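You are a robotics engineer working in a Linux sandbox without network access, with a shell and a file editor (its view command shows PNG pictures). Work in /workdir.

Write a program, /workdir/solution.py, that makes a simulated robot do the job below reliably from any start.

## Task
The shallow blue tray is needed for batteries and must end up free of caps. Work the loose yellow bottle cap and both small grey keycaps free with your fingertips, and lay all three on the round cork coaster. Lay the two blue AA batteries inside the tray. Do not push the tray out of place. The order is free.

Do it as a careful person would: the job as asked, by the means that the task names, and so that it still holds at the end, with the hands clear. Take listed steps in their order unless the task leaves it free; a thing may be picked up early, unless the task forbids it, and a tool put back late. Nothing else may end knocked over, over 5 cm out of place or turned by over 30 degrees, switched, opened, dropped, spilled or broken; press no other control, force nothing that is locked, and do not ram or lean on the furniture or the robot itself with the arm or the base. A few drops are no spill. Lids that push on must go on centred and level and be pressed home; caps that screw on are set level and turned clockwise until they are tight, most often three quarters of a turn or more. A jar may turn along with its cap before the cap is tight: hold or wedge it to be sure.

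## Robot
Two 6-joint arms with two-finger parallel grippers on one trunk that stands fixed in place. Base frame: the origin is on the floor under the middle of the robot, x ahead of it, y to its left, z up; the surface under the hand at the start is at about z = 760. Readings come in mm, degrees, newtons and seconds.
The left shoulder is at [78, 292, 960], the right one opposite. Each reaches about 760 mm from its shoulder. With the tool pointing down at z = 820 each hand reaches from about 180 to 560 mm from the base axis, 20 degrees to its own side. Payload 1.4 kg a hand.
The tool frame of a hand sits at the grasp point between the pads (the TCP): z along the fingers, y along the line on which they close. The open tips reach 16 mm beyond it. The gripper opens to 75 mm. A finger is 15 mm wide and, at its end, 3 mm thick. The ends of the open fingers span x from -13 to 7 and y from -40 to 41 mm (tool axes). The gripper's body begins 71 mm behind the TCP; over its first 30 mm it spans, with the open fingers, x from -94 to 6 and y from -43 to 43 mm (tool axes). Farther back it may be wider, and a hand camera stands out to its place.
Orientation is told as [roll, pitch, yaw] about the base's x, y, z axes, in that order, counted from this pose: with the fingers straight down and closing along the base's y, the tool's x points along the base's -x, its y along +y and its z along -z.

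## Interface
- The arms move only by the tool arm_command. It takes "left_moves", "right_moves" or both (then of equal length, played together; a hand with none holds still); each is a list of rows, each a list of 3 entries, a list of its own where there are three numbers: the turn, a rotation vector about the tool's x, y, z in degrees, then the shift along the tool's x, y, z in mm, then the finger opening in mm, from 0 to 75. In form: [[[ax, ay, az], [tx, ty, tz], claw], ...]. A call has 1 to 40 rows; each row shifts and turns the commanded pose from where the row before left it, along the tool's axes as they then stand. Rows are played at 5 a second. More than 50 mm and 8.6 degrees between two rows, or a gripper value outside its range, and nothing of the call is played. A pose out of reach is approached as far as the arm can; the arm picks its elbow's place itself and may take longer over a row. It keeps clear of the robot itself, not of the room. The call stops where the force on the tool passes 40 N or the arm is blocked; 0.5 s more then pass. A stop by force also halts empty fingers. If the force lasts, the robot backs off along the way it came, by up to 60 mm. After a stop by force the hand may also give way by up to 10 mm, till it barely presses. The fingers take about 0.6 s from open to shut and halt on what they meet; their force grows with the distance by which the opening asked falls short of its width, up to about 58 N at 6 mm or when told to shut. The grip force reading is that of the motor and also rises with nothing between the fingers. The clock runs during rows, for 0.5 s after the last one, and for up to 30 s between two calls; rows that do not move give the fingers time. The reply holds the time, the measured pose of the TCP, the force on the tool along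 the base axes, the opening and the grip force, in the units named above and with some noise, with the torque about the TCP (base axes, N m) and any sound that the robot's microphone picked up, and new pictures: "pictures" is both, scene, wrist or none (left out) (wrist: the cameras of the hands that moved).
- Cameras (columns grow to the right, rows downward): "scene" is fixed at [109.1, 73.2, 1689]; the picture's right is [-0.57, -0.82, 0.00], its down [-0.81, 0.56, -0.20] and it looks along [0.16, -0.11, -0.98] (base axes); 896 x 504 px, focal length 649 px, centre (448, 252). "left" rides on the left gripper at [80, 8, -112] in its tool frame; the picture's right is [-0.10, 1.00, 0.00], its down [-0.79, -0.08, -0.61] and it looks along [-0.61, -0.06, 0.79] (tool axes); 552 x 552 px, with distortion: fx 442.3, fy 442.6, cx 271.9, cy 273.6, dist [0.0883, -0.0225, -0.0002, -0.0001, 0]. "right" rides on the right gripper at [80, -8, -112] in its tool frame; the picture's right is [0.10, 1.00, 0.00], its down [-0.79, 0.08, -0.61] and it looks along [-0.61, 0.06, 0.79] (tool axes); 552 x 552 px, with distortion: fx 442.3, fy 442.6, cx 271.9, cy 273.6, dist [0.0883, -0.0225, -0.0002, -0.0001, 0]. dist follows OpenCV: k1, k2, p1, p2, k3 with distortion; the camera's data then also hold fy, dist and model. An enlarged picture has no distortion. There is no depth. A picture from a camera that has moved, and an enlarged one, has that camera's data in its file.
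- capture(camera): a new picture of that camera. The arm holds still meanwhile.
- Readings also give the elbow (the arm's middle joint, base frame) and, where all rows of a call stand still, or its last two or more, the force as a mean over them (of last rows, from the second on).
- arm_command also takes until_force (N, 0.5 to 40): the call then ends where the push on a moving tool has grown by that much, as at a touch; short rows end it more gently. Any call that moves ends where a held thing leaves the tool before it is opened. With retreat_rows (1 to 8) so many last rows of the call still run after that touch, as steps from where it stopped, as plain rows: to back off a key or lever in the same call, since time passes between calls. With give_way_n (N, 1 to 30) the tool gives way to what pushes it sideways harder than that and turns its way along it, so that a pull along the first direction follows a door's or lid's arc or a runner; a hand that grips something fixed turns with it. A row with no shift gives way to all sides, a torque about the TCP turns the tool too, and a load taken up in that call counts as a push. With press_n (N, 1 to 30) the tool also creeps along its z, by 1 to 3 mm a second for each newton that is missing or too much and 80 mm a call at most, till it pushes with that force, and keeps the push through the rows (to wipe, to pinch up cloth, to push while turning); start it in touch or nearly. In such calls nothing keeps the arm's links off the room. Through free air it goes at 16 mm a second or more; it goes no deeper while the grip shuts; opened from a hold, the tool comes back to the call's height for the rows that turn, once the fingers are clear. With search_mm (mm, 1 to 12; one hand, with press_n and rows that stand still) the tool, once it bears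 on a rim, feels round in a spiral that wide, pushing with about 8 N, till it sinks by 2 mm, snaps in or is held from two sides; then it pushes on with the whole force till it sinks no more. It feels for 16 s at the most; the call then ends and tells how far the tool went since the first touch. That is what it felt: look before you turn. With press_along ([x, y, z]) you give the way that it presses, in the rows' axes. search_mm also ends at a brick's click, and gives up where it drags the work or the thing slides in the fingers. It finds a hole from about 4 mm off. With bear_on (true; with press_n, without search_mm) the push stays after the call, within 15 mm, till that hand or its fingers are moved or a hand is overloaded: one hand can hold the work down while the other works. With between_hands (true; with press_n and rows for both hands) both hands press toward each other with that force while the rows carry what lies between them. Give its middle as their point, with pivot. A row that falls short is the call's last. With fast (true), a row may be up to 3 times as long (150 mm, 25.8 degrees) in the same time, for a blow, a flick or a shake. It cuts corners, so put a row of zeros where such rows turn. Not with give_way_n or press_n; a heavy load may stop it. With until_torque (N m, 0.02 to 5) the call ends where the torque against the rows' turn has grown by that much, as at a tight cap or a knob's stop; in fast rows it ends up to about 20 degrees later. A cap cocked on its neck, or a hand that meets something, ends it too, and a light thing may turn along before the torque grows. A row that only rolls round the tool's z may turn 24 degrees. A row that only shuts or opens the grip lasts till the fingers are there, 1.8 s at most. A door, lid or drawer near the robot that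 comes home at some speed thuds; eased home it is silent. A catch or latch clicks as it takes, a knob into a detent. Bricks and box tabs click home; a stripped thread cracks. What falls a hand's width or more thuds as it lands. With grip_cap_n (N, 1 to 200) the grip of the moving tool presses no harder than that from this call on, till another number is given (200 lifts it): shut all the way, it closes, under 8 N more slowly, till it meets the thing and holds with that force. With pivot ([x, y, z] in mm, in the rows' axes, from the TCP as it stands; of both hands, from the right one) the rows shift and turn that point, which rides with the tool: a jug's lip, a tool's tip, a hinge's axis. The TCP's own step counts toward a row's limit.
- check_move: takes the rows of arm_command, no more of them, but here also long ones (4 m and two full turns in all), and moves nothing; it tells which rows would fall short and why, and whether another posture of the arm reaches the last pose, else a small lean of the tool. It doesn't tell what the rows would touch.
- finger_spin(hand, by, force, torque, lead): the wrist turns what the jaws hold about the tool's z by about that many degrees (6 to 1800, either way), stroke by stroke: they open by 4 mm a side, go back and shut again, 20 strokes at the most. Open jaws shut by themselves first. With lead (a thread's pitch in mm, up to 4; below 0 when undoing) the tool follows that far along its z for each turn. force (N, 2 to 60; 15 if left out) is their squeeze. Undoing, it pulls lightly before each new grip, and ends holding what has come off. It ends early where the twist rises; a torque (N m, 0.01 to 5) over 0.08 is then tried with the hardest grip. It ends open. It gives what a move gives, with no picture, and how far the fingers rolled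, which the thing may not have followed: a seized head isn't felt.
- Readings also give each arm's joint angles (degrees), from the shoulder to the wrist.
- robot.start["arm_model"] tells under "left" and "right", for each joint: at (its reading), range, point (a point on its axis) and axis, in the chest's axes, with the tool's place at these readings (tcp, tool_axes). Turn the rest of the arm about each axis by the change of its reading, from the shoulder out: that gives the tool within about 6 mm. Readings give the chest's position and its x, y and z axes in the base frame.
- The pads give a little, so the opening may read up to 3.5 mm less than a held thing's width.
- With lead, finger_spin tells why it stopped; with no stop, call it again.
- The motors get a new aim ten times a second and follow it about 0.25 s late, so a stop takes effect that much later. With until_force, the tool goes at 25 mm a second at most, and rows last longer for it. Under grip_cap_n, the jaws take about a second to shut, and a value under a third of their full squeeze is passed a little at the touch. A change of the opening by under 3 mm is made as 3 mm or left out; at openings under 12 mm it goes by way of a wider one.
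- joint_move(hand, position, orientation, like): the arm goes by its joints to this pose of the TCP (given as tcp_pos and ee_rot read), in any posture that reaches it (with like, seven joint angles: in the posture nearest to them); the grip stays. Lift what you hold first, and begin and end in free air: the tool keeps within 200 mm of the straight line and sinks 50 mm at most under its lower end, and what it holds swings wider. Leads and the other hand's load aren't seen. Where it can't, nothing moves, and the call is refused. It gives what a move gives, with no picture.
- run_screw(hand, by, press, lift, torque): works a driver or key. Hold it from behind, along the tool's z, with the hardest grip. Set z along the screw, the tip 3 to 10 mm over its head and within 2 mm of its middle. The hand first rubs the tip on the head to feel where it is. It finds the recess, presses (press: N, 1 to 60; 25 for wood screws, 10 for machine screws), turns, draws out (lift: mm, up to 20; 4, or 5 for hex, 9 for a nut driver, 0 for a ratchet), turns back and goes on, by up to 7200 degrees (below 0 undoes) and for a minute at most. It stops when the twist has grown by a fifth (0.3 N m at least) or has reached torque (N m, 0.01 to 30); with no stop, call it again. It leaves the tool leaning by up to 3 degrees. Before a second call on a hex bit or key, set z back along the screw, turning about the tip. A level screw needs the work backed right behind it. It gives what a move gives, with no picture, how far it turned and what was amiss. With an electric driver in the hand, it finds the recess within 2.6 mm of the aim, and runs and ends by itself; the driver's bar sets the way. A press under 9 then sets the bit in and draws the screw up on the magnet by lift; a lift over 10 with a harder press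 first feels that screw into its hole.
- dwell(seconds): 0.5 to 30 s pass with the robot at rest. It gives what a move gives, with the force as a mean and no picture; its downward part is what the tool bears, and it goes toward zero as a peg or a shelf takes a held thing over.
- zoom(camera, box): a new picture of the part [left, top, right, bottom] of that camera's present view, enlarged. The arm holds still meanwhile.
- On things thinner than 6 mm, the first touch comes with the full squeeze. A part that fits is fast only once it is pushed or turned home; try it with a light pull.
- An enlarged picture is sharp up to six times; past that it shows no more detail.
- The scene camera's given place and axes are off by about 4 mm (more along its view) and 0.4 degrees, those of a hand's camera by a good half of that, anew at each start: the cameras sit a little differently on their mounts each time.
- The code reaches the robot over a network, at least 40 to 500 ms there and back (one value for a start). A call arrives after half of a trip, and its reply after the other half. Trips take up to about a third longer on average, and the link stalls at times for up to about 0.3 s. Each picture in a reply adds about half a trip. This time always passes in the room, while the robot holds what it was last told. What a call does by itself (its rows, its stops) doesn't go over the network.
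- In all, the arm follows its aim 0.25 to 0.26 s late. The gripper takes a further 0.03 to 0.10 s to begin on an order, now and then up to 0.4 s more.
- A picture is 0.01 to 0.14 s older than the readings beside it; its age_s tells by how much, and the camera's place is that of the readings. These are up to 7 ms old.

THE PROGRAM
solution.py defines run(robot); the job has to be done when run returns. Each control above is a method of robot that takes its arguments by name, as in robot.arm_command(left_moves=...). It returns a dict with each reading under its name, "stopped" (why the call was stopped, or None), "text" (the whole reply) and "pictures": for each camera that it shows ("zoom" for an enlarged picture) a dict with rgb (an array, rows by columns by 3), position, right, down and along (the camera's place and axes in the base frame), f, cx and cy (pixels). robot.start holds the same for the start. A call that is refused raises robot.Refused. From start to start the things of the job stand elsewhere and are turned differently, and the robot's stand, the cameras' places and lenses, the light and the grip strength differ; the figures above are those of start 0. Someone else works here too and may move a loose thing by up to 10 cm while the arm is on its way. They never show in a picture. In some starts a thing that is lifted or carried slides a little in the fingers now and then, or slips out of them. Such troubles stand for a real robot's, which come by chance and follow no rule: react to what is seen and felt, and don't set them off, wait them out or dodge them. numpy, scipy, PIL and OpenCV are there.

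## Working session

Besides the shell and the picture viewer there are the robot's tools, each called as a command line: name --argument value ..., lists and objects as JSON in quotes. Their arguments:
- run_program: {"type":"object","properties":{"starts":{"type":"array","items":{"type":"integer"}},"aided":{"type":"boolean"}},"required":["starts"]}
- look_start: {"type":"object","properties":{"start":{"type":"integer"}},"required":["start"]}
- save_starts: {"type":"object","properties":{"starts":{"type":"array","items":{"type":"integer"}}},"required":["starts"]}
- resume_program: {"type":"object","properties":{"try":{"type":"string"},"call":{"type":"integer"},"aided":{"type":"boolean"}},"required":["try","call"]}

Start 0 reads:
time: 0.0
left_tcp_pos: [368.2, 138.0, 934.7]
left_ee_rot: [-0.5, 0.1, -0.1]
left_contact_force: [-0.7, 0.3, 0.2]
left_wrist_torque: [0.01, -0.02, -0.04]
left_width: 75.0
left_grip_force: 0.1
left_joint angles: [24.5, 26.0, 0.0, 82.8, 71.1, 89.5, 24.4]
left_elbow: [184.1, 244.0, 1196.9]
right_tcp_pos: [300.3, -143.1, 1006.2]
right_ee_rot: [0.4, 0.0, 0.1]
right_contact_force: [0.5, 0.1, -0.6]
right_wrist_torque: [0.01, -0.03, 0.02]
right_width: 75.0
right_grip_force: 0.1
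right_joint angles: [28.8, 11.7, 0.0, 85.7, 82.5, 89.7, 28.6]
right_elbow: [124.1, -264.9, 1217.9]
chest position: [0.1, -0.0, 960.0]
chest axes: [[1.0, -0.0004, 0.0], [0.0004, 1.0, 0.0], [0.0, 0.0, 1.0]]
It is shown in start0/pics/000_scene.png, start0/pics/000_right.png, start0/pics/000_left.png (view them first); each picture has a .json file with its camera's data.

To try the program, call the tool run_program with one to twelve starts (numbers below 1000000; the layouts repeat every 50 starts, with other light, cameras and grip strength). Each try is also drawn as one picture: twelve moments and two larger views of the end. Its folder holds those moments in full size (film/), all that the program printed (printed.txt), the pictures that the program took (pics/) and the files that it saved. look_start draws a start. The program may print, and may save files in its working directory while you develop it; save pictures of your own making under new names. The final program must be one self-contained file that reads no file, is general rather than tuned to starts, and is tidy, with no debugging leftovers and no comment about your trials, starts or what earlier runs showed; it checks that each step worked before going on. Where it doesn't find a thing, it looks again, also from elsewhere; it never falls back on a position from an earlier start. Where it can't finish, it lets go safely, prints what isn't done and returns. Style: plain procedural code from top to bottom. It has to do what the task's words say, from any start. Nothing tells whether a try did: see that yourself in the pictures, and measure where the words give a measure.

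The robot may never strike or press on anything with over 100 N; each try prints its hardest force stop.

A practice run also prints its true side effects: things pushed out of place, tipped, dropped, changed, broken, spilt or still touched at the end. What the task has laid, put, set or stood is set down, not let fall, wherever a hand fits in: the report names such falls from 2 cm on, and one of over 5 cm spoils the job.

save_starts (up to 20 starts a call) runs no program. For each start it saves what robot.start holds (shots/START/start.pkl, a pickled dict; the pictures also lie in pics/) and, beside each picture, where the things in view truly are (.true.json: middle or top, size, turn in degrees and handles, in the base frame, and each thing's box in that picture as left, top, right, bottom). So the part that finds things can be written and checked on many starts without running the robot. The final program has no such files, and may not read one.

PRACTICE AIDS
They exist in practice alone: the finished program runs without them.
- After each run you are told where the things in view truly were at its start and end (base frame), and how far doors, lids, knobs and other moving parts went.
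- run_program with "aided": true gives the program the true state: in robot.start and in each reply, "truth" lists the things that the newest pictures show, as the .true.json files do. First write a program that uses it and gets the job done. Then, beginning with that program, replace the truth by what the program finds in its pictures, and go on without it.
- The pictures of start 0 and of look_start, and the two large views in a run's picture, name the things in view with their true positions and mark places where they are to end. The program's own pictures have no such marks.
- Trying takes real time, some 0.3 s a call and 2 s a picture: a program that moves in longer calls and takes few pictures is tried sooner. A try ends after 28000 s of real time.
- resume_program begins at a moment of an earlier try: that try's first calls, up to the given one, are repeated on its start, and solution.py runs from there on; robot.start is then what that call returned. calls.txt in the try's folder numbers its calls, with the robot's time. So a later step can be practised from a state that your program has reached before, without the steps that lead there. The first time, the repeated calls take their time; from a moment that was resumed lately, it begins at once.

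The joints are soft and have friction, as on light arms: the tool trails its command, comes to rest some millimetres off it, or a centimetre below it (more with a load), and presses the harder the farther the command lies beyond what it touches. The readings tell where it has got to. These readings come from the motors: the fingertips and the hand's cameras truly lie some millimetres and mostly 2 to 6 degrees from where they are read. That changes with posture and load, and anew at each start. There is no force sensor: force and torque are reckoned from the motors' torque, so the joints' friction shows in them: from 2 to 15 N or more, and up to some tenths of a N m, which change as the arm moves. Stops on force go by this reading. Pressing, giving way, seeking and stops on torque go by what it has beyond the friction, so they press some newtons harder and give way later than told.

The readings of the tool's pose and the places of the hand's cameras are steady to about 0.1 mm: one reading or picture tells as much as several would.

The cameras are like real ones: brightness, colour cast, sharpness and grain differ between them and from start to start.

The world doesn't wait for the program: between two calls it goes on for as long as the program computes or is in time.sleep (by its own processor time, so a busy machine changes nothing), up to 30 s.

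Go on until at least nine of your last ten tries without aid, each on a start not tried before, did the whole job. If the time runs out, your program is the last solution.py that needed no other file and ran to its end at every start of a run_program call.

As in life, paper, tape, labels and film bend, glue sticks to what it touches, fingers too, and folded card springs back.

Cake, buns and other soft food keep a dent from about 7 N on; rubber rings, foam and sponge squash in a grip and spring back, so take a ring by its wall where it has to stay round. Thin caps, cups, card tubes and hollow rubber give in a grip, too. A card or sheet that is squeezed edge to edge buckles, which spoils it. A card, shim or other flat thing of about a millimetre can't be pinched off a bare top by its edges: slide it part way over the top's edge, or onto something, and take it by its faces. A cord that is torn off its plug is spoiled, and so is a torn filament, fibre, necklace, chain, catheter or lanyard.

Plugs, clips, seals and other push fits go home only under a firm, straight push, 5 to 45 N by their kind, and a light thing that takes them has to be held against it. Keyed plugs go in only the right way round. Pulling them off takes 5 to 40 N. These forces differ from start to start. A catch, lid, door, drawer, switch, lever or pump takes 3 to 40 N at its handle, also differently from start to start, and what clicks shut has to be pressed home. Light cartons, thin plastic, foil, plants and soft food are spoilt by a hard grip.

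```bash
cd /workdir; ls -laR . | head -50; cat start0/pics/*.json; nproc; python3 -c "import cv2, scipy, numpy; print(cv2.__version__, scipy.__version__, numpy.__version__)"; pip list 2>/dev/null
```

```text
.:
total 16
drwxr-xr-x  4 agent agent 4096 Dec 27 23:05 .
drwxr-xr-x 22 root  root  4096 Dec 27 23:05 ..
drwxr-xr-x  2 agent agent 4096 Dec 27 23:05 pics
drwxr-xr-x  3 agent agent 4096 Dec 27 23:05 start0

./pics:
total 8
drwxr-xr-x 2 agent agent 4096 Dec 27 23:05 .
drwxr-xr-x 4 agent agent 4096 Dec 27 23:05 ..

./start0:
total 12
drwxr-xr-x 3 agent agent 4096 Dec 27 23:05 .
drwxr-xr-x 4 agent agent 4096 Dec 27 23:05 ..
drwxr-xr-x 2 agent agent 4096 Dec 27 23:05 pics

./start0/pics:
total 1372
drwxr-xr-x 2 agent agent   4096 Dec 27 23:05 .
drwxr-xr-x 3 agent agent   4096 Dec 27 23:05 ..
-rw-r--r-- 1 agent agent    277 Jan  1  1970 000_left.json
-rw-r--r-- 1 agent agent 365070 Jan  1  1970 000_left.png
-rw-r--r-- 1 agent agent    277 Jan  1  1970 000_right.json
-rw-r--r-- 1 agent agent 330205 Jan  1  1970 000_right.png
-rw-r--r-- 1 agent agent    196 Jan  1  1970 000_scene.json
-rw-r--r-- 1 agent agent 682555 Jan  1  1970 000_scene.png
{"position": [289.1, 147.5, 1046.6], "right": [0.0989, 0.995, -0.0086], "down": [0.7881, -0.0731, 0.6112], "along": [0.6075, -0.0672, -0.7915], "f": 442.3, "cx": 271.9, "cy": 273.6, "fy": 442.6, "dist": [0.0883, -0.0225, -0.0002, -0.0001, 0], "model": "radial", "age_s": 0.019}{"position": [220.8, -151.8, 1118.0], "right": [-0.1003, 0.9949, 0.0065], "down": [0.7876, 0.0753, 0.6117], "along": [0.6081, 0.0665, -0.7911], "f": 442.3, "cx": 271.9, "cy": 273.6, "fy": 442.6, "dist": [0.0883, -0.0225, -0.0002, -0.0001, 0], "model": "radial", "age_s": 0.042}{"position": [109.1, 73.2, 1689.0], "right": [-0.5704, -0.8214, 0.0], "down": [-0.8053, 0.5592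, -0.1971], "along": [0.1619, -0.1124, -0.9804], "f": 648.7, "cx": 448.0, "cy": 252.0, "age_s": 0.021}2
4.12.0 1.16.1 2.3.5
```

View /workdir/start0/pics/000_scene.png

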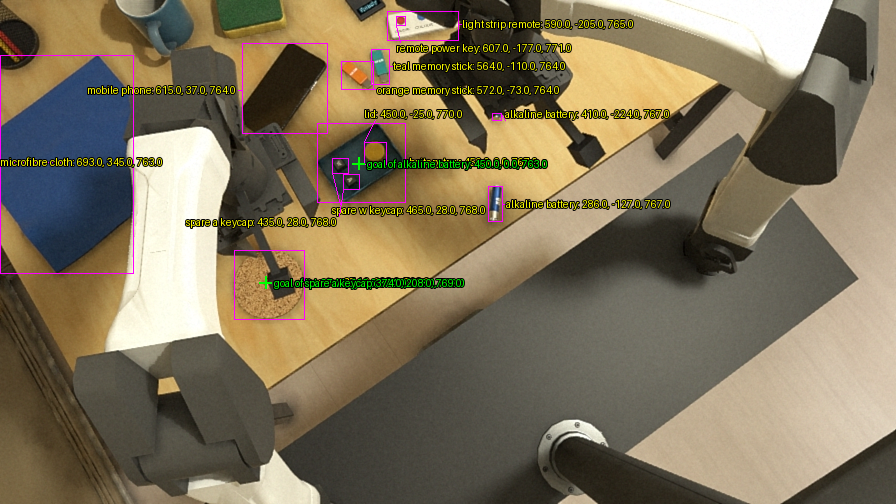

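View /workdir/start0/pics/000_right.png

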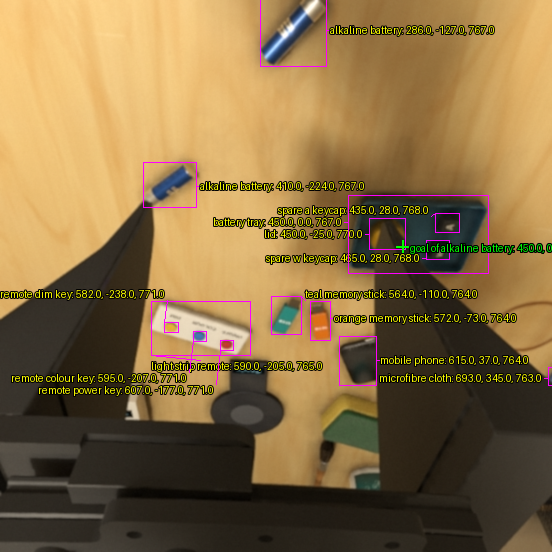

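View /workdir/start0/pics/000_left.png

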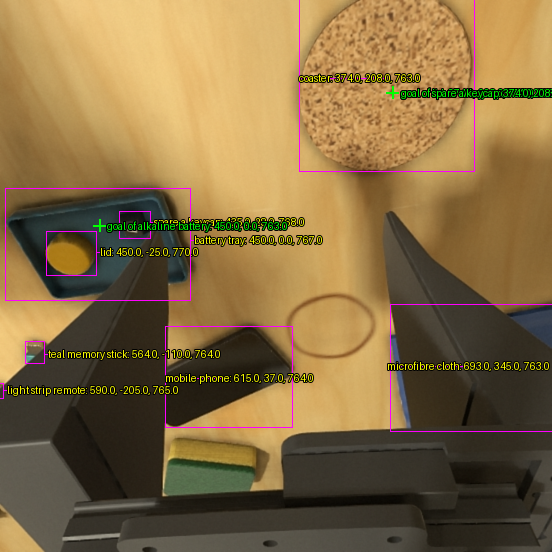

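save_starts --starts '[0,1,2,3,4,5,6,7,8,9,10,11,12,13,14,15,16,17,18,19]'

```text
shots/0: start.pkl, pics/000_scene.true.json, pics/000_right.true.json, pics/000_left.true.json
shots/1: start.pkl, pics/000_scene.true.json, pics/000_right.true.json, pics/000_left.true.json
shots/2: start.pkl, pics/000_scene.true.json, pics/000_right.true.json, pics/000_left.true.json
shots/3: start.pkl, pics/000_scene.true.json, pics/000_right.true.json, pics/000_left.true.json
shots/4: start.pkl, pics/000_scene.true.json, pics/000_right.true.json, pics/000_left.true.json
shots/5: start.pkl, pics/000_scene.true.json, pics/000_right.true.json, pics/000_left.true.json
shots/6: start.pkl, pics/000_scene.true.json, pics/000_right.true.json, pics/000_left.true.json
shots/7: start.pkl, pics/000_scene.true.json, pics/000_right.true.json, pics/000_left.true.json
shots/8: start.pkl, pics/000_scene.true.json, pics/000_right.true.json, pics/000_left.true.json
shots/9: start.pkl, pics/000_scene.true.json, pics/000_right.true.json, pics/000_left.true.json
shots/10: start.pkl, pics/000_scene.true.json, pics/000_right.true.json, pics/000_left.true.json
shots/11: start.pkl, pics/000_scene.true.json, pics/000_right.true.json, pics/000_left.true.json
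shots/12: start.pkl, pics/000_scene.true.json, pics/000_right.true.json, pics/000_left.true.json
shots/13: start.pkl, pics/000_scene.true.json, pics/000_right.true.json, pics/000_left.true.json
shots/14: start.pkl, pics/000_scene.true.json, pics/000_right.true.json, pics/000_left.true.json
shots/15: start.pkl, pics/000_scene.true.json, pics/000_right.true.json, pics/000_left.true.json
shots/16: start.pkl, pics/000_scene.true.json, pics/000_right.true.json, pics/000_left.true.json
shots/17: start.pkl, pics/000_scene.true.json, pics/000_right.true.json, pics/000_left.true.json
shots/18: start.pkl, pics/000_scene.true.json, pics/000_right.true.json, pics/000_left.true.json
shots/19: start.pkl, pics/000_scene.true.json, pics/000_right.true.json, pics/000_left.true.json
```

```bash
cd /workdir; ls -R shots/0; cat shots/0/pics/000_scene.true.json; python3 -c "
import pickle
s=pickle.load(open('shots/0/start.pkl','rb'))
for k,v in s.items():
    if k=='pictures':
        for c,p in v.items(): print(c,{a:(b if a!='rgb' else b.shape) for a,b in p.items()})
    else: print(k,repr(v))
"
```

```text
shots/0:
pics
start.pkl

shots/0/pics:
000_left.json
000_left.png
000_left.true.json
000_right.json
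000_right.png
000_right.true.json
000_scene.json
000_scene.png
000_scene.true.json
{"time_s": 0.0, "things": [{"name": "lid", "centre": [450.0, -25.0, 770.0], "size": [32.0, 32.0, 13.0], "yaw": 180.0, "tilt": 0, "foot_top_z": [764.0, 777.0], "box": [364, 142, 386, 164]}, {"name": "coaster", "centre": [374.0, 208.0, 763.0], "size": [100.0, 100.0, 6.0], "yaw": 2.0, "tilt": 0, "foot_top_z": [760.0, 766.0], "box": [234, 250, 304, 319]}, {"name": "spare w keycap", "centre": [465.0, 28.0, 768.0], "size": [18.0, 18.0, 9.0], "yaw": 180.0, "tilt": 0, "foot_top_z": [764.0, 773.0], "box": [332, 158, 348, 173]}, {"name": "spare a keycap", "centre": [435.0, 28.0, 768.0], "size": [18.0, 18.0, 9.0], "yaw": 180.0, "tilt": 0, "foot_top_z": [764.0, 773.0], "box": [343, 174, 359, 189]}, {"name": "alkaline battery", "centre": [410.0, -224.0, 767.0], "size": [50.0, 14.0, 15.0], "yaw": 129.0, "tilt": 0, "foot_top_z": [760.0, 774.0], "box": [492, 113, 501, 120]}, {"name": "battery tray", "top": [450.0, 0.0, 763.0], "size": [66.0, 100.0], "yaw": 180.0}, {"name": "alkaline battery", "centre": [286.0, -127.0, 767.0], "size": [50.0, 14.0, 15.0], "yaw": -43.0, "tilt": 0, "foot_top_z": [760.0, 774.0], "box": [488, 186, 502, 221]}, {"name": "battery tray", "centre": [450.0, 0.0, 767.0], "size": [75.0, 110.0, 14.0], "yaw": 180.0, "tilt": 0, "foot_top_z": [760.0, 774.0], "box": [317, 123, 405, 202]}, {"name": "mobile phone", "centre": [615.0, 37.0, 764.0], "size": [73.0, 152.0, 9.0], "yaw": -156.0, "tilt": 0, "foot_top_z": [760.0, 769.0], "box": [242, 43, 327, 133]}, {"name": "orange memory stick", "centre": [572.0, -73.0, 764.0], "size": [18.0, 8.0, 54.0], "yaw": -76.0, "tilt": 90, "foot_top_z": [760.0, 768.0], "box": [341, 61, 373, 89]}, {"name": "teal memory stick", "centre": [564.0, -110.0, 764.0],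 "size": [18.0, 8.0, 54.0], "yaw": -108.0, "tilt": 90, "foot_top_z": [760.0, 768.0], "box": [371, 49, 389, 84]}, {"name": "remote dim key", "centre": [582.0, -238.0, 771.0], "handles": [[582.0, -238.0, 773.0]], "moves": "slides", "axis": [0.0, 0.0, -1.0], "now": -0.0, "shut_open": [0.0, 2.0]}, {"name": "light strip remote", "centre": [590.0, -205.0, 765.0], "size": [79.0, 114.0, 11.0], "yaw": 180.0, "tilt": 0, "foot_top_z": [760.0, 771.0], "box": [387, 11, 458, 40]}, {"name": "remote colour key", "centre": [595.0, -207.0, 771.0], "handles": [[595.0, -207.0, 773.0]], "moves": "slides", "axis": [0.0, 0.0, -1.0], "now": -0.0, "shut_open": [0.0, 2.0]}, {"name": "remote power key", "centre": [607.0, -177.0, 771.0], "handles": [[607.0, -177.0, 773.0]], "moves": "slides", "axis": [0.0, 0.0, -1.0], "now": -0.0, "shut_open": [0.0, 2.0], "box": [396, 16, 405, 25]}, {"name": "microfibre cloth", "centre": [693.0, 345.0, 763.0], "corners": [[586.0, 210.0, 764.0], [829.0, 238.0, 764.0], [799.0, 480.0, 763.0], [561.0, 451.0, 763.0]], "top_z": 769.0, "own_corners": [[799.0, 480.0, 763.0], [561.0, 451.0, 763.0], [586.0, 210.0, 764.0], [829.0, 238.0, 764.0]], "lies_open": 1.0, "box": [0, 55, 133, 273]}]}stopped None
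text 'time: 0.0\nleft_tcp_pos: [368.2, 138.0, 934.7]\nleft_ee_rot: [-0.5, 0.1, -0.1]\nleft_contact_force: [-0.7, 0.3, 0.2]\nleft_wrist_torque: [0.01, -0.02, -0.04]\nleft_width: 75.0\nleft_grip_force: 0.1\nleft_joint angles: [24.5, 26.0, 0.0, 82.8, 71.1, 89.5, 24.4]\nleft_elbow: [184.1, 244.0, 1196.9]\nright_tcp_pos: [300.3, -143.1, 1006.2]\nright_ee_rot: [0.4, 0.0, 0.1]\nright_contact_force: [0.5, 0.1, -0.6]\nright_wrist_torque: [0.01, -0.03, 0.02]\nright_width: 75.0\nright_grip_force: 0.1\nright_joint angles: [28.8, 11.7, 0.0, 85.7, 82.5, 89.7, 28.6]\nright_elbow: [124.1, -264.9, 1217.9]\nchest position: [0.1, -0.0, 960.0]\nchest axes: [[1.0, -0.0004, 0.0], [0.0004, 1.0, 0.0], [0.0, 0.0, 1.0]]'
time 0.0
left_tcp_pos [368.2, 138.0, 934.7]
left_ee_rot [-0.5, 0.1, -0.1]
left_contact_force [-0.7, 0.3, 0.2]
left_wrist_torque [0.01, -0.02, -0.04]
left_width 75.0
left_grip_force 0.1
left_joint angles [24.5, 26.0, 0.0, 82.8, 71.1, 89.5, 24.4]
left_elbow [184.1, 244.0, 1196.9]
right_tcp_pos [300.3, -143.1, 1006.2]
right_ee_rot [0.4, 0.0, 0.1]
right_contact_force [0.5, 0.1, -0.6]
right_wrist_torque [0.01, -0.03, 0.02]
right_width 75.0
right_grip_force 0.1
right_joint angles [28.8, 11.7, 0.0, 85.7, 82.5, 89.7, 28.6]
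right_elbow [124.1, -264.9, 1217.9]
chest position [0.1, -0.0, 960.0]
chest axes [[1.0, -0.0004, 0.0], [0.0004, 1.0, 0.0], [0.0, 0.0, 1.0]]
scene {'position': array([ 109.1,   73.2, 1689. ]), 'right': array([-0.5704, -0.8214,  0.    ]), 'down': array([-0.8053,  0.5592, -0.1971]), 'along': array([ 0.1619, -0.1124, -0.9804]), 'f': 648.7, 'cx': 448.0, 'cy': 252.0, 'age_s': 0.021, 'rgb': (504, 896, 3)}
right {'position': array([ 220.8, -151.8, 1118. ]), 'right': array([-0.1003,  0.9949,  0.0065]), 'down': array([0.7876, 0.0753, 0.6117]), 'along': array([ 0.6081,  0.0665, -0.7911]), 'f': 442.3, 'cx': 271.9, 'cy': 273.6, 'fy': 442.6, 'dist': array([ 0.0883, -0.0225, -0.0002, -0.0001,  0.    ]), 'model': 'radial', 'age_s': 0.042, 'rgb': (552, 552, 3)}
left {'position': array([ 289.1,  147.5, 1046.6]), 'right': array([ 0.0989,  0.995 , -0.0086]), 'down': array([ 0.7881, -0.0731,  0.6112]), 'along': array([ 0.6075, -0.0672, -0.7915]), 'f': 442.3, 'cx': 271.9, 'cy': 273.6, 'fy': 442.6, 'dist': array([ 0.0883, -0.0225, -0.0002, -0.0001,  0.    ]), 'model': 'radial', 'age_s': 0.019, 'rgb': (552, 552, 3)}
arm_model {'left': {'at': [24.49, 26.04, 0.0, 82.77, 71.07, 89.54, 24.4], 'range': [[-148.0, 173.0], [-88.0, 118.0], [0.0, 0.0], [2.0, 175.0], [-88.0, 88.0], [2.0, 178.0], [-118.0, 118.0]], 'point': [[60.0, 300.0, -40.9], [78.2, 291.7, 0.0], [78.2, 291.7, 0.0], [183.7, 243.6, 237.2], [412.3, 139.5, 215.0], [448.4, 123.1, 141.0], [412.4, 139.2, 105.7]], 'axis': [[0.0, 0.0, -1.0], [0.4145, 0.91, 0.0], [0.0, 0.0, 0.0], [0.4145, 0.91, 0.0], [0.4145, 0.91, 0.0], [0.91, -0.4145, 0.002], [0.0016, 0.0082, 1.0]], 'slides': [False, False, False, False, False, False, False], 'tcp': [368.2, 138.2, -25.3], 'tool_axes': [[-1.0, 0.0015, 0.0016], [0.0015, 1.0, -0.0082], [-0.0016, -0.0082, -1.0]]},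 'right': {'at': [28.77, 11.74, 0.0, 85.65, 82.45, 89.66, 28.63], 'range': [[-148.0, 173.0], [-88.0, 118.0], [0.0, 0.0], [2.0, 175.0], [-88.0, 88.0], [2.0, 178.0], [-118.0, 118.0]], 'point': [[60.0, -300.0, -40.9], [77.5, -290.4, 0.0], [77.5, -290.4, 0.0], [124.6, -264.5, 258.5], [344.3, -143.8, 286.5], [379.1, -124.8, 212.6], [344.5, -143.5, 177.2]], 'axis': [[0.0, 0.0, 1.0], [-0.4813, 0.8765, 0.0], [0.0, 0.0, 0.0], [-0.4813, 0.8765, 0.0], [-0.4813, 0.8765, 0.0], [-0.8765, -0.4813, -0.0027], [-0.0005, 0.0064, -1.0]], 'slides': [False, False, False, False, False, False, False], 'tcp': [300.4, -142.8, 46.2], 'tool_axes': [[-1.0, -0.0025, 0.0005], [-0.0025, 1.0, 0.0064], [-0.0005, 0.0064, -1.0]]}}
```

save_starts --starts '[20,21,22,23,24,25,26,27,28,29]'

```text
shots/20: start.pkl, pics/000_scene.true.json, pics/000_right.true.json, pics/000_left.true.json
shots/21: start.pkl, pics/000_scene.true.json, pics/000_right.true.json, pics/000_left.true.json
shots/22: start.pkl, pics/000_scene.true.json, pics/000_right.true.json, pics/000_left.true.json
shots/23: start.pkl, pics/000_scene.true.json, pics/000_right.true.json, pics/000_left.true.json
shots/24: start.pkl, pics/000_scene.true.json, pics/000_right.true.json, pics/000_left.true.json
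shots/25: start.pkl, pics/000_scene.true.json, pics/000_right.true.json, pics/000_left.true.json
shots/26: start.pkl, pics/000_scene.true.json, pics/000_right.true.json, pics/000_left.true.json
shots/27: start.pkl, pics/000_scene.true.json, pics/000_right.true.json, pics/000_left.true.json
shots/28: start.pkl, pics/000_scene.true.json, pics/000_right.true.json, pics/000_left.true.json
shots/29: start.pkl, pics/000_scene.true.json, pics/000_right.true.json, pics/000_left.true.json
```

```bash
cd /workdir; mkdir -p dev; cat > dev/list.py <<'E'
import json,glob,pickle,sys
for i in range(200):
    try: s=pickle.load(open(f'shots/{i}/start.pkl','rb'))
    except: continue
    th={}
    for c in ['scene','left','right']:
        for t in json.load(open(f'shots/{i}/pics/000_{c}.true.json'))['things']:
            if 'centre' in t: th[(t['name'],tuple(t['centre']))]=t
    print('==',i,s['left_tcp_pos'],s['left_ee_rot'],s['right_tcp_pos'],s['right_ee_rot'],s['chest position'],s['scene']['position'])
    o=[]
    for (n,c),t in sorted(th.items()):
        if any(k in n for k in ['lid','coaster','keycap','battery']): print('    ',n,c,t.get('size'),t.get('yaw'),t.get('tilt'),t.get('foot_top_z'))
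        else: o.append(f"{n}{tuple(int(x) for x in c)}")
    print('      other:',', '.join(o))
E
python3 dev/list.py | head -150
```

```text
Traceback (most recent call last):
  File "/workdir/dev/list.py", line 9, in <module>
    print('==',i,s['left_tcp_pos'],s['left_ee_rot'],s['right_tcp_pos'],s['right_ee_rot'],s['chest position'],s['scene']['position'])
                                                                                                             ~^^^^^^^^^
KeyError: 'scene'
```

```bash
cd /workdir; sed -i "s/s\['scene'\]/s['pictures']['scene']/" dev/list.py; python3 dev/list.py | head -170
```

```text
== 0 [368.2, 138.0, 934.7] [-0.5, 0.1, -0.1] [300.3, -143.1, 1006.2] [0.4, 0.0, 0.1] [0.1, -0.0, 960.0] [ 109.1   73.2 1689. ]
     alkaline battery (286.0, -127.0, 767.0) [50.0, 14.0, 15.0] -43.0 0 [760.0, 774.0]
     alkaline battery (410.0, -224.0, 767.0) [50.0, 14.0, 15.0] 129.0 0 [760.0, 774.0]
     battery tray (450.0, 0.0, 767.0) [75.0, 110.0, 14.0] 180.0 0 [760.0, 774.0]
     coaster (374.0, 208.0, 763.0) [100.0, 100.0, 6.0] 2.0 0 [760.0, 766.0]
     lid (450.0, -25.0, 770.0) [32.0, 32.0, 13.0] 180.0 0 [764.0, 777.0]
     spare a keycap (435.0, 28.0, 768.0) [18.0, 18.0, 9.0] 180.0 0 [764.0, 773.0]
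     spare w keycap (465.0, 28.0, 768.0) [18.0, 18.0, 9.0] 180.0 0 [764.0, 773.0]
      other: light strip remote(590, -205, 765), microfibre cloth(693, 345, 763), mobile phone(615, 37, 764), orange memory stick(572, -73, 764), remote colour key(595, -207, 771), remote dim key(582, -238, 771), remote power key(607, -177, 771), teal memory stick(564, -110, 764)
== 1 [254.3, 96.2, 1018.3] [-0.5, 0.1, -0.2] [312.7, -114.3, 982.1] [0.8, -0.2, 0.1] [0.0, -0.0, 960.1] [ 446.4  578.4 1328.4]
     alkaline battery (383.0, -40.0, 767.0) [50.0, 14.0, 15.0] -87.0 0 [760.0, 774.0]
     alkaline battery (387.0, -193.0, 767.0) [50.0, 14.0, 15.0] 97.0 0 [760.0, 774.0]
     battery tray (450.0, 50.0, 767.0) [75.0, 110.0, 14.0] 180.0 0 [760.0, 774.0]
     coaster (323.0, 137.0, 763.0) [100.0, 100.0, 6.0] -58.0 0 [760.0, 766.0]
     lid (450.0, 25.0, 770.0) [32.0, 32.0, 13.0] 180.0 0 [764.0, 777.0]
     spare a keycap (435.0, 78.0, 768.0) [18.0, 18.0, 9.0] 180.0 0 [764.0, 773.0]
     spare w keycap (465.0, 78.0, 768.0) [18.0, 18.0, 9.0] 180.0 0 [764.0, 773.0]
      other: light strip remote(590, -155, 765), mobile phone(615, 87, 764), orange memory stick(572, -23, 764), remote colour key(595, -157, 771), remote dim key(582, -188, 771), remote power key(607, -127, 771), teal memory stick(564, -60, 764)
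== 2 [317.9, 98.3, 935.0] [-0.6, -0.1, -0.3] [293.5, -159.0, 973.5] [0.6, -0.2, 0.0] [0.0, 0.1, 960.0] [ 110.3   14.3 1684. ]
     alkaline battery (375.0, -133.0, 767.0) [50.0, 14.0, 15.0] 175.0 0 [760.0, 774.0]
     alkaline battery (402.0, -301.0, 767.0) [50.0, 14.0, 15.0] 14.0 0 [760.0, 774.0]
     battery tray (400.0, -50.0, 767.0) [75.0, 110.0, 14.0] 180.0 0 [760.0, 774.0]
     coaster (313.0, 164.0, 763.0) [100.0, 100.0, 6.0] 86.0 0 [760.0, 766.0]
     lid (400.0, -75.0, 770.0) [32.0, 32.0, 13.0] 180.0 0 [764.0, 777.0]
     spare a keycap (385.0, -22.0, 768.0) [18.0, 18.0, 9.0] 180.0 0 [764.0, 773.0]
     spare w keycap (415.0, -22.0, 768.0) [18.0, 18.0, 9.0] 180.0 0 [764.0, 773.0]
      other: light strip remote(540, -255, 765), microfibre cloth(643, 295, 763), mobile phone(565, -13, 764), orange memory stick(522, -123, 764), remote colour key(545, -257, 771), remote power key(557, -226, 771), sponge(700, -45, 776), teal memory stick(514, -160, 764)
== 3 [369.6, 139.6, 935.2] [0.2, -0.2, -0.1] [358.3, -164.7, 934.6] [0.4, -0.1, 0.0] [-0.0, 0.0, 959.8] [  95.4   53.4 1751.1]
     alkaline battery (242.0, -232.0, 767.0) [50.0, 14.0, 15.0] 168.0 0 [760.0, 774.0]
     alkaline battery (316.0, -108.0, 767.0) [50.0, 14.0, 15.0] 41.0 0 [760.0, 774.0]
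     battery tray (400.0, 0.0, 767.0) [75.0, 110.0, 14.0] 180.0 0 [760.0, 774.0]
     coaster (408.0, 232.0, 763.0) [100.0, 100.0, 6.0] -146.0 0 [760.0, 766.0]
     lid (400.0, -25.0, 770.0) [32.0, 32.0, 13.0] 180.0 0 [764.0, 777.0]
     spare a keycap (385.0, 28.0, 768.0) [18.0, 18.0, 9.0] 180.0 0 [764.0, 773.0]
     spare w keycap (415.0, 28.0, 768.0) [18.0, 18.0, 9.0] 180.0 0 [764.0, 773.0]
      other: light strip remote(540, -205, 765), mobile phone(565, 37, 764), orange memory stick(522, -73, 764), remote colour key(545, -207, 771), remote dim key(532, -238, 771), remote power key(557, -176, 771), teal memory stick(514, -110, 764), wireless charging pad(672, -150, 764)
== 4 [306.3, 125.8, 970.6] [0.0, 0.7, -0.3] [345.5, -191.1, 934.4] [-0.2, -0.2, 0.1] [0.1, 0.0, 960.2] [ 724.3 -380.1 1461.9]
     alkaline battery (384.0, -148.0, 767.0) [50.0, 14.0, 15.0] -23.0 0 [760.0, 774.0]
     alkaline battery (534.0, -188.0, 767.0) [50.0, 14.0, 15.0] -160.0 0 [760.0, 774.0]
     battery tray (500.0, 0.0, 767.0) [75.0, 110.0, 14.0] -180.0 0 [760.0, 774.0]
     coaster (432.0, 241.0, 763.0) [100.0, 100.0, 6.0] 157.0 0 [760.0, 766.0]
     lid (500.0, -25.0, 770.0) [32.0, 32.0, 13.0] -180.0 0 [764.0, 777.0]
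     spare a keycap (485.0, 28.0, 768.0) [18.0, 18.0, 9.0] -180.0 0 [764.0, 773.0]
     spare w keycap (515.0, 28.0, 768.0) [18.0, 18.0, 9.0] -180.0 0 [764.0, 773.0]
      other: light strip remote(640, -205, 765), mobile phone(665, 37, 764), orange memory stick(622, -72, 764), remote colour key(645, -207, 771), remote dim key(632, -237, 771), remote power key(657, -176, 771), teal memory stick(614, -110, 764)
== 5 [324.0, 82.9, 935.6] [0.2, -0.5, -0.2] [385.2, -244.3, 934.0] [-0.4, 0.0, -0.1] [-0.1, -0.0, 959.9] [ 596.7 -181.1 1627.1]
     alkaline battery (448.0, -308.0, 767.0) [50.0, 14.0, 15.0] -55.0 0 [760.0, 774.0]
     alkaline battery (507.0, -207.0, 767.0) [50.0, 14.0, 15.0] -165.0 0 [760.0, 774.0]
     battery tray (500.0, -50.0, 767.0) [75.0, 110.0, 14.0] -180.0 0 [760.0, 774.0]
     coaster (375.0, 79.0, 763.0) [100.0, 100.0, 6.0] 74.0 0 [760.0, 766.0]
     lid (500.0, -75.0, 770.0) [32.0, 32.0, 13.0] -180.0 0 [764.0, 777.0]
     spare a keycap (485.0, -22.0, 768.0) [18.0, 18.0, 9.0] -180.0 0 [764.0, 773.0]
     spare w keycap (515.0, -22.0, 768.0) [18.0, 18.0, 9.0] -180.0 0 [764.0, 773.0]
      other: light strip remote(640, -255, 765), mobile phone(665, -13, 764), orange memory stick(622, -122, 764), remote colour key(645, -257, 771), remote dim key(632, -287, 771), remote power key(657, -226, 771), teal memory stick(614, -160, 764), wireless charging pad(772, -200, 764)
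== 6 [325.7, 78.4, 934.5] [0.3, -0.4, 0.0] [341.9, -196.6, 934.5] [0.4, -0.1, 0.0] [0.0, -0.0, 959.9] [  72.3  -11.6 1684.1]
     alkaline battery (338.0, -175.0, 767.0) [50.0, 14.0, 15.0] 103.0 0 [760.0, 774.0]
     alkaline battery (394.0, -240.0, 767.0) [50.0, 14.0, 15.0] -65.0 0 [760.0, 774.0]
     battery tray (450.0, -50.0, 767.0) [75.0, 110.0, 14.0] 180.0 0 [760.0, 774.0]
     coaster (381.0, 217.0, 763.0) [100.0, 100.0, 6.0] 11.0 0 [760.0, 766.0]
     lid (450.0, -75.0, 770.0) [32.0, 32.0, 13.0] 180.0 0 [764.0, 777.0]
     spare a keycap (435.0, -22.0, 768.0) [18.0, 18.0, 9.0] 180.0 0 [764.0, 773.0]
     spare w keycap (465.0, -22.0, 768.0) [18.0, 18.0, 9.0] 180.0 0 [764.0, 773.0]
      other: light strip remote(590, -255, 765), mobile phone(615, -13, 764), orange memory stick(572, -123, 764), remote colour key(595, -257, 771), remote dim key(582, -288, 771), remote power key(607, -227, 771), teal memory stick(564, -160, 764), wireless charging pad(722, -200, 764)
== 7 [363.6, 144.7, 935.4] [-0.1, 0.7, -0.2] [258.2, -90.9, 997.6] [0.1, -0.2, 0.0] [0.1, -0.1, 959.8] [ 609.7  -34.1 1681.2]
     alkaline battery (322.0, -232.0, 767.0) [50.0, 14.0, 15.0] 110.0 0 [760.0, 774.0]
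     alkaline battery (491.0, -126.0, 767.0) [50.0, 14.0, 15.0] -10.0 0 [760.0, 774.0]
     battery tray (500.0, 0.0, 767.0) [75.0, 110.0, 14.0] 180.0 0 [760.0, 774.0]
     coaster (434.0, 240.0, 763.0) [100.0, 100.0, 6.0] 22.0 0 [760.0, 766.0]
     lid (500.0, -25.0, 770.0) [32.0, 32.0, 13.0] 180.0 0 [764.0, 777.0]
     spare a keycap (485.0, 28.0, 768.0) [18.0, 18.0, 9.0] 180.0 0 [764.0, 773.0]
     spare w keycap (515.0, 28.0, 768.0) [18.0, 18.0, 9.0] 180.0 0 [764.0, 773.0]
      other: mobile phone(665, 37, 764), orange memory stick(622, -73, 764), teal memory stick(614, -110, 764)
== 8 [368.4, 142.5, 935.2] [0.2, -0.4, -0.2] [345.3, -190.9, 934.4] [0.4, -0.2, -0.1] [0.1, 0.0, 959.9] [ 198.4  -83.3 1667.6]
     alkaline battery (289.0, -171.0, 767.0) [50.0, 14.0, 15.0] -88.0 0 [760.0, 774.0]
     alkaline battery (370.0, -175.0, 767.0) [50.0, 14.0, 15.0] -175.0 0 [760.0, 774.0]
     battery tray (400.0, 0.0, 767.0) [75.0, 110.0, 14.0] 180.0 0 [760.0, 774.0]
     coaster (306.0, 216.0, 763.0) [100.0, 100.0, 6.0] 163.0 0 [760.0, 766.0]
     lid (400.0, -25.0, 770.0) [32.0, 32.0, 13.0] 180.0 0 [764.0, 777.0]
     spare a keycap (385.0, 28.0, 768.0) [18.0, 18.0, 9.0] 180.0 0 [764.0, 773.0]
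     spare w keycap (415.0, 28.0, 768.0) [18.0, 18.0, 9.0] 180.0 0 [764.0, 773.0]
      other: light strip remote(540, -205, 765), mobile phone(565, 37, 764), orange memory stick(522, -73, 764), remote colour key(545, -207, 771), remote dim key(532, -238, 771), remote power key(557, -176, 771), teal memory stick(514, -110, 764), wireless charging pad(672, -150, 764)
== 9 [284.9, 173.0, 1020.2] [-0.5, 0.0, 0.0] [318.8, -95.9, 935.0] [0.5, 0.0, 0.2] [-0.1, -0.0, 960.2] [  42.2   94.1 1671. ]
     alkaline battery (303.0, -14.0, 767.0) [50.0, 14.0, 15.0] 120.0 0 [760.0, 774.0]
     alkaline battery (369.0, -65.0, 767.0) [50.0, 14.0, 15.0] -77.0 0 [760.0, 774.0]
     battery tray (400.0, 50.0, 767.0) [75.0, 110.0, 14.0] -180.0 0 [760.0, 774.0]
     coaster (357.0, 285.0, 763.0) [100.0, 100.0, 6.0] 36.0 0 [760.0, 766.0]
     lid (400.0, 25.0, 770.0) [32.0, 32.0, 13.0] -180.0 0 [764.0, 777.0]
     spare a keycap (385.0, 78.0, 768.0) [18.0, 18.0, 9.0] -180.0 0 [764.0, 773.0]
     spare w keycap (415.0, 78.0, 768.0) [18.0, 18.0, 9.0] -180.0 0 [764.0, 773.0]
      other: light strip remote(540, -155, 765), mobile phone(565, 87, 764), orange memory stick(522, -22, 764), remote colour key(545, -157, 771), remote dim key(532, -187, 771), remote power key(557, -126, 771), teal memory stick(514, -60, 764), wireless charging pad(672, -100, 764)
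== 10 [269.3, 50.0, 983.7] [0.0, -0.4, -0.1] [349.9, -181.2, 960.3] [0.4, 0.0, 0.0] [-0.0, 0.2, 960.1] [  35.9  -81.5 1676.7]
     alkaline battery (316.0, -75.0, 767.0) [50.0, 14.0, 15.0] 49.0 0 [760.0, 774.0]
     alkaline battery (449.0, -298.0, 767.0) [50.0, 14.0, 15.0] -148.0 0 [760.0, 774.0]
     battery tray (400.0, -50.0, 767.0) [75.0, 110.0, 14.0] 180.0 0 [760.0, 774.0]
     coaster (303.0, 156.0, 763.0) [100.0, 100.0, 6.0] 13.0 0 [760.0, 766.0]
     lid (400.0, -75.0, 770.0) [32.0, 32.0, 13.0] 180.0 0 [764.0, 777.0]
     spare a keycap (385.0, -22.0, 768.0) [18.0, 18.0, 9.0] 180.0 0 [764.0, 773.0]
     spare w keycap (415.0, -22.0, 768.0) [18.0, 18.0, 9.0] 180.0 0 [764.0, 773.0]
      other: light strip remote(540, -255, 765), mobile phone(565, -13, 764), orange memory stick(522, -123, 764), remote colour key(545, -257, 771), remote power key(557, -226, 771), sponge(700, -45, 776), teal memory stick(514, -160, 764), wireless charging pad(672, -200, 764)
== 11 [369.9, 133.2, 934.9] [-0.5, 0.1, -0.3] [362.1, -155.5, 934.6] [0.4, 0.0, 0.1] [-0.0, 0.1, 960.0] [ 531.1   15.  1643.2]
     alkaline battery (411.0, -98.0, 767.0) [50.0, 14.0, 15.0] 136.0 0 [760.0, 774.0]
     alkaline battery (484.0, -262.0, 767.0) [50.0, 14.0, 15.0] 70.0 0 [760.0, 774.0]
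     battery tray (450.0, 0.0, 767.0) [75.0, 110.0, 14.0] 180.0 0 [760.0, 774.0]
     coaster (327.0, 90.0, 763.0) [100.0, 100.0, 6.0] 68.0 0 [760.0, 766.0]
     lid (450.0, -25.0, 770.0) [32.0, 32.0, 13.0] 180.0 0 [764.0, 777.0]
     spare a keycap (435.0, 28.0, 768.0) [18.0, 18.0, 9.0] 180.0 0 [764.0, 773.0]
     spare w keycap (465.0, 28.0, 768.0) [18.0, 18.0, 9.0] 180.0 0 [764.0, 773.0]
      other: light strip remote(590, -205, 765), mobile phone(615, 37, 764), orange memory stick(572, -73, 764), remote colour key(595, -207, 771), remote dim key(582, -238, 771), remote power key(607, -177, 771), teal memory stick(564, -110, 764), wireless charging pad(722, -150, 764)
== 12 [363.9, 151.6, 934.9] [-0.4, -0.3, -0.3] [325.8, -77.3, 935.3] [0.2, -0.6, 0.1] [0.2, 0.1, 960.0] [ 619.8   31.8 1638.7]
     alkaline battery (374.0, -145.0, 767.0) [50.0, 14.0, 15.0] 130.0 0 [760.0, 774.0]
     alkaline battery (446.0, -72.0, 767.0) [50.0, 14.0, 15.0] 112.0 0 [760.0, 774.0]
     battery tray (450.0, 50.0, 767.0) [75.0, 110.0, 14.0] 180.0 0 [760.0, 774.0]
     coaster (426.0, 266.0, 763.0) [100.0, 100.0, 6.0] 97.0 0 [760.0, 766.0]
     lid (450.0, 25.0, 770.0) [32.0, 32.0, 13.0] 180.0 0 [764.0, 777.0]
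     spare a keycap (435.0, 78.0, 768.0) [18.0, 18.0, 9.0] 180.0 0 [764.0, 773.0]
     spare w keycap (465.0, 78.0, 768.0) [18.0, 18.0, 9.0] 180.0 0 [764.0, 773.0]
      other: light strip remote(590, -155, 765), mobile phone(615, 87, 764), orange memory stick(572, -23, 764), remote colour key(595, -157, 771), remote dim key(582, -188, 771), remote power key(607, -127, 771), sponge(750, 55, 776), teal memory stick(564, -60, 764)
== 13 [321.2, 85.4, 935.3] [-0.4, 0.1, -0.2] [361.7, -209.0, 933.9] [0.4, 0.1, -0.1] [-0.1, 0.1, 960.1] [  18.7  -77.8 1651.4]
     alkaline battery (311.0, -173.0, 767.0) [50.0, 14.0, 15.0] -121.0 0 [760.0, 774.0]
     alkaline battery (462.0, -182.0, 767.0) [50.0, 14.0, 15.0] 1.0 0 [760.0, 774.0]
     battery tray (400.0, 0.0, 767.0) [75.0, 110.0, 14.0] 180.0 0 [760.0, 774.0]
     coaster (283.0, 175.0, 763.0) [100.0, 100.0, 6.0] 74.0 0 [760.0, 766.0]
     lid (400.0, -25.0, 770.0) [32.0, 32.0, 13.0] 180.0 0 [764.0, 777.0]
     spare a keycap (385.0, 28.0, 768.0) [18.0, 18.0, 9.0] 180.0 0 [764.0, 773.0]
     spare w keycap (415.0, 28.0, 768.0) [18.0, 18.0, 9.0] 180.0 0 [764.0, 773.0]
      other: light strip remote(540, -205, 765), mobile phone(565, 37, 764), orange memory stick(522, -73, 764), remote colour key(545, -207, 771), remote dim key(532, -238, 771), remote power key(557, -176, 771), teal memory stick(514, -110, 764), wireless charging pad(672, -150, 764)
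== 14 [398.6, 239.0, 934.7] [0.3, -0.2, -0.1] [319.6, -97.5, 977.3] [-0.1, -0.4, 0.2] [-0.1, -0.1, 959.9] [ 492.9   48.1 1688.2]
     alkaline battery (438.0, -60.0, 767.0) [50.0, 14.0, 15.0] -76.0 0 [760.0, 774.0]
     alkaline battery (516.0, -136.0, 767.0) [50.0, 14.0, 15.0] -108.0 0 [760.0, 774.0]
     battery tray (450.0, 50.0, 767.0) [75.0, 110.0, 14.0] 180.0 0 [760.0, 774.0]
     coaster (353.0, 278.0, 763.0) [100.0, 100.0, 6.0] 101.0 0 [760.0, 766.0]
     lid (450.0, 25.0, 770.0) [32.0, 32.0, 13.0] 180.0 0 [764.0, 777.0]
     spare a keycap (435.0, 78.0, 768.0) [18.0, 18.0, 9.0] 180.0 0 [764.0, 773.0]
     spare w keycap (465.0, 78.0, 768.0) [18.0, 18.0, 9.0] 180.0 0 [764.0, 773.0]
      other: light strip remote(590, -155, 765), microfibre cloth(693, 395, 763), mobile phone(615, 87, 764), orange memory stick(572, -23, 764), remote colour key(595, -157, 771), remote dim key(582, -188, 771), remote power key(607, -127, 771), teal memory stick(564, -60, 764)
== 15 [372.0, 128.7, 934.6] [-0.7, -0.1, -0.3] [383.1, -166.8, 935.0] [0.6, -0.2, 0.1] [0.0, -0.2, 960.0] [ 264.8   53.4 1659. ]
     alkaline battery (403.0, -228.0, 767.0) [50.0, 14.0, 15.0] 12.0 0 [760.0, 774.0]
     alkaline battery (471.0, 4.0, 767.0) [50.0, 14.0, 15.0] -78.0 0 [760.0, 774.0]
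     battery tray (400.0, 0.0, 767.0) [75.0, 110.0, 14.0] 180.0 0 [760.0, 774.0]
     coaster (369.0, 148.0, 763.0) [100.0, 100.0, 6.0] 173.0 0 [760.0, 766.0]
     lid (400.0, -25.0, 770.0) [32.0, 32.0, 13.0] 180.0 0 [764.0, 777.0]
     spare a keycap (385.0, 28.0, 768.0) [18.0, 18.0, 9.0] 180.0 0 [764.0, 773.0]
     spare w keycap (415.0, 28.0, 768.0) [18.0, 18.0, 9.0] 180.0 0 [764.0, 773.0]
      other: light strip remote(540, -205, 765), mobile phone(565, 37, 764), orange memory stick(522, -73, 764), remote colour key(545, -207, 771), remote dim key(532, -238, 771), remote power key(557, -176, 771), teal memory stick(514, -110, 764), wireless charging pad(672, -150, 764)
== 16 [355.3, 172.8, 935.0] [0.3, -0.3, -0.2] [300.6, -145.7, 971.5] [0.4, -0.1, -0.2] [-0.1, 0.0, 960.2] [  60.4  106.4 1668.9]
     alkaline battery (318.0, -117.0, 767.0) [50.0, 14.0, 15.0] -53.0 0 [760.0, 774.0]
     alkaline battery (374.0, -100.0, 767.0) [50.0, 14.0, 15.0] 114.0 0 [760.0, 774.0]
     battery tray (450.0, 0.0, 767.0) [75.0, 110.0, 14.0] 180.0 0 [760.0, 774.0]
     coaster (399.0, 240.0, 763.0) [100.0, 100.0, 6.0] -156.0 0 [760.0, 766.0]
     lid (450.0, -25.0, 770.0) [32.0, 32.0, 13.0] 180.0 0 [764.0, 777.0]
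     spare a keycap (435.0, 28.0, 768.0) [18.0, 18.0, 9.0] 180.0 0 [764.0, 773.0]
     spare w keycap (465.0, 28.0, 768.0) [18.0, 18.0, 9.0] 180.0 0 [764.0, 773.0]
      other: light strip remote(590, -205, 765), microfibre cloth(693, 345, 763), mobile phone(615, 37, 764), orange memory stick(572, -73, 764), remote colour key(595, -207, 771), remote power key(607, -177, 771), teal memory stick(564, -110, 764)
== 17 [256.6, 89.2, 1009.4] [-0.5, 0.2, -0.2] [294.1, -157.3, 1009.1] [0.4, 0.1, -0.1] [0.2, -0.0, 960.1] [ 133.7  -57.3 1624.2]
     alkaline battery (308.0, -46.0, 767.0) [50.0, 14.0, 15.0] 96.0 0 [760.0, 774.0]
     alkaline battery (337.0, -211.0, 767.0) [50.0, 14.0, 15.0] -173.0 0 [760.0, 774.0]
     battery tray (400.0, 0.0, 767.0) [75.0, 110.0, 14.0] 180.0 0 [760.0, 774.0]
     coaster (293.0, 90.0, 763.0) [100.0, 100.0, 6.0] -89.0 0 [760.0, 766.0]
     lid (400.0, -25.0, 770.0) [32.0, 32.0, 13.0] 180.0 0 [764.0, 777.0]
     spare a keycap (385.0, 28.0, 768.0) [18.0, 18.0, 9.0] 180.0 0 [764.0, 773.0]
     spare w keycap (415.0, 28.0, 768.0) [18.0, 18.0, 9.0] 180.0 0 [764.0, 773.0]
      other: light strip remote(540, -205, 765), mobile phone(565, 37, 764), orange memory stick(522, -73, 764), remote colour key(545, -207, 771), remote dim key(532, -238, 771), remote power key(557, -176, 771), teal memory stick(514, -110, 764)
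== 18 [267.6, 48.5, 995.9] [-0.6, 0.1, -0.3] [402.7, -250.3, 934.2] [0.4, 0.3, 0.0] [0.1, -0.2, 959.9] [ -75.8 -131.9 1651.9]
     alkaline battery (230.0, -234.0, 767.0) [50.0, 14.0, 15.0] -50.0 0 [760.0, 774.0]
     alkaline battery (401.0, -302.0, 767.0) [50.0, 14.0, 15.0] 101.0 0 [760.0, 774.0]
     battery tray (400.0, -50.0, 767.0) [75.0, 110.0, 14.0] 180.0 0 [760.0, 774.0]
     coaster (311.0, 106.0, 763.0) [100.0, 100.0, 6.0] 152.0 0 [760.0, 766.0]
     lid (400.0, -75.0, 770.0) [32.0, 32.0, 13.0] 180.0 0 [764.0, 777.0]
     spare a keycap (385.0, -22.0, 768.0) [18.0, 18.0, 9.0] 180.0 0 [764.0, 773.0]
     spare w keycap (415.0, -22.0, 768.0) [18.0, 18.0, 9.0] 180.0 0 [764.0, 773.0]
```

save_starts --starts '[30,31,32,33,34,35,36,37,38,39]'

```text
shots/30: start.pkl, pics/000_scene.true.json, pics/000_right.true.json, pics/000_left.true.json
shots/31: start.pkl, pics/000_scene.true.json, pics/000_right.true.json, pics/000_left.true.json
shots/32: start.pkl, pics/000_scene.true.json, pics/000_right.true.json, pics/000_left.true.json
shots/33: start.pkl, pics/000_scene.true.json, pics/000_right.true.json, pics/000_left.true.json
shots/34: start.pkl, pics/000_scene.true.json, pics/000_right.true.json, pics/000_left.true.json
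shots/35: start.pkl, pics/000_scene.true.json, pics/000_right.true.json, pics/000_left.true.json
shots/36: start.pkl, pics/000_scene.true.json, pics/000_right.true.json, pics/000_left.true.json
shots/37: start.pkl, pics/000_scene.true.json, pics/000_right.true.json, pics/000_left.true.json
shots/38: start.pkl, pics/000_scene.true.json, pics/000_right.true.json, pics/000_left.true.json
shots/39: start.pkl, pics/000_scene.true.json, pics/000_right.true.json, pics/000_left.true.json
```

```bash
cd /workdir; cat > dev/sheet.py <<'E'
import pickle,sys,cv2,numpy as np
ids=[int(a) for a in sys.argv[2:]]
ims=[]
for i in ids:
    s=pickle.load(open(f'shots/{i}/start.pkl','rb'))
    im=s['pictures']['scene']['rgb'][:,:,::-1].copy()
    cv2.putText(im,str(i),(10,40),0,1.3,(0,0,255),3)
    ims.append(cv2.resize(im,None,fx=.72,fy=.72,interpolation=cv2.INTER_AREA))
while len(ims)%3: ims.append(ims[0]*0)
cv2.imwrite(sys.argv[1],np.vstack([np.hstack(ims[k:k+3]) for k in range(0,len(ims),3)]))
E
python3 dev/sheet.py dev/s1.png 1 2 3 4 5 6 7 8 9 10 11 12;  python3 dev/sheet.py dev/s2.png 13 14 15 16 17 18 19 20 21 22 23 24
```

```text
(no output)
```

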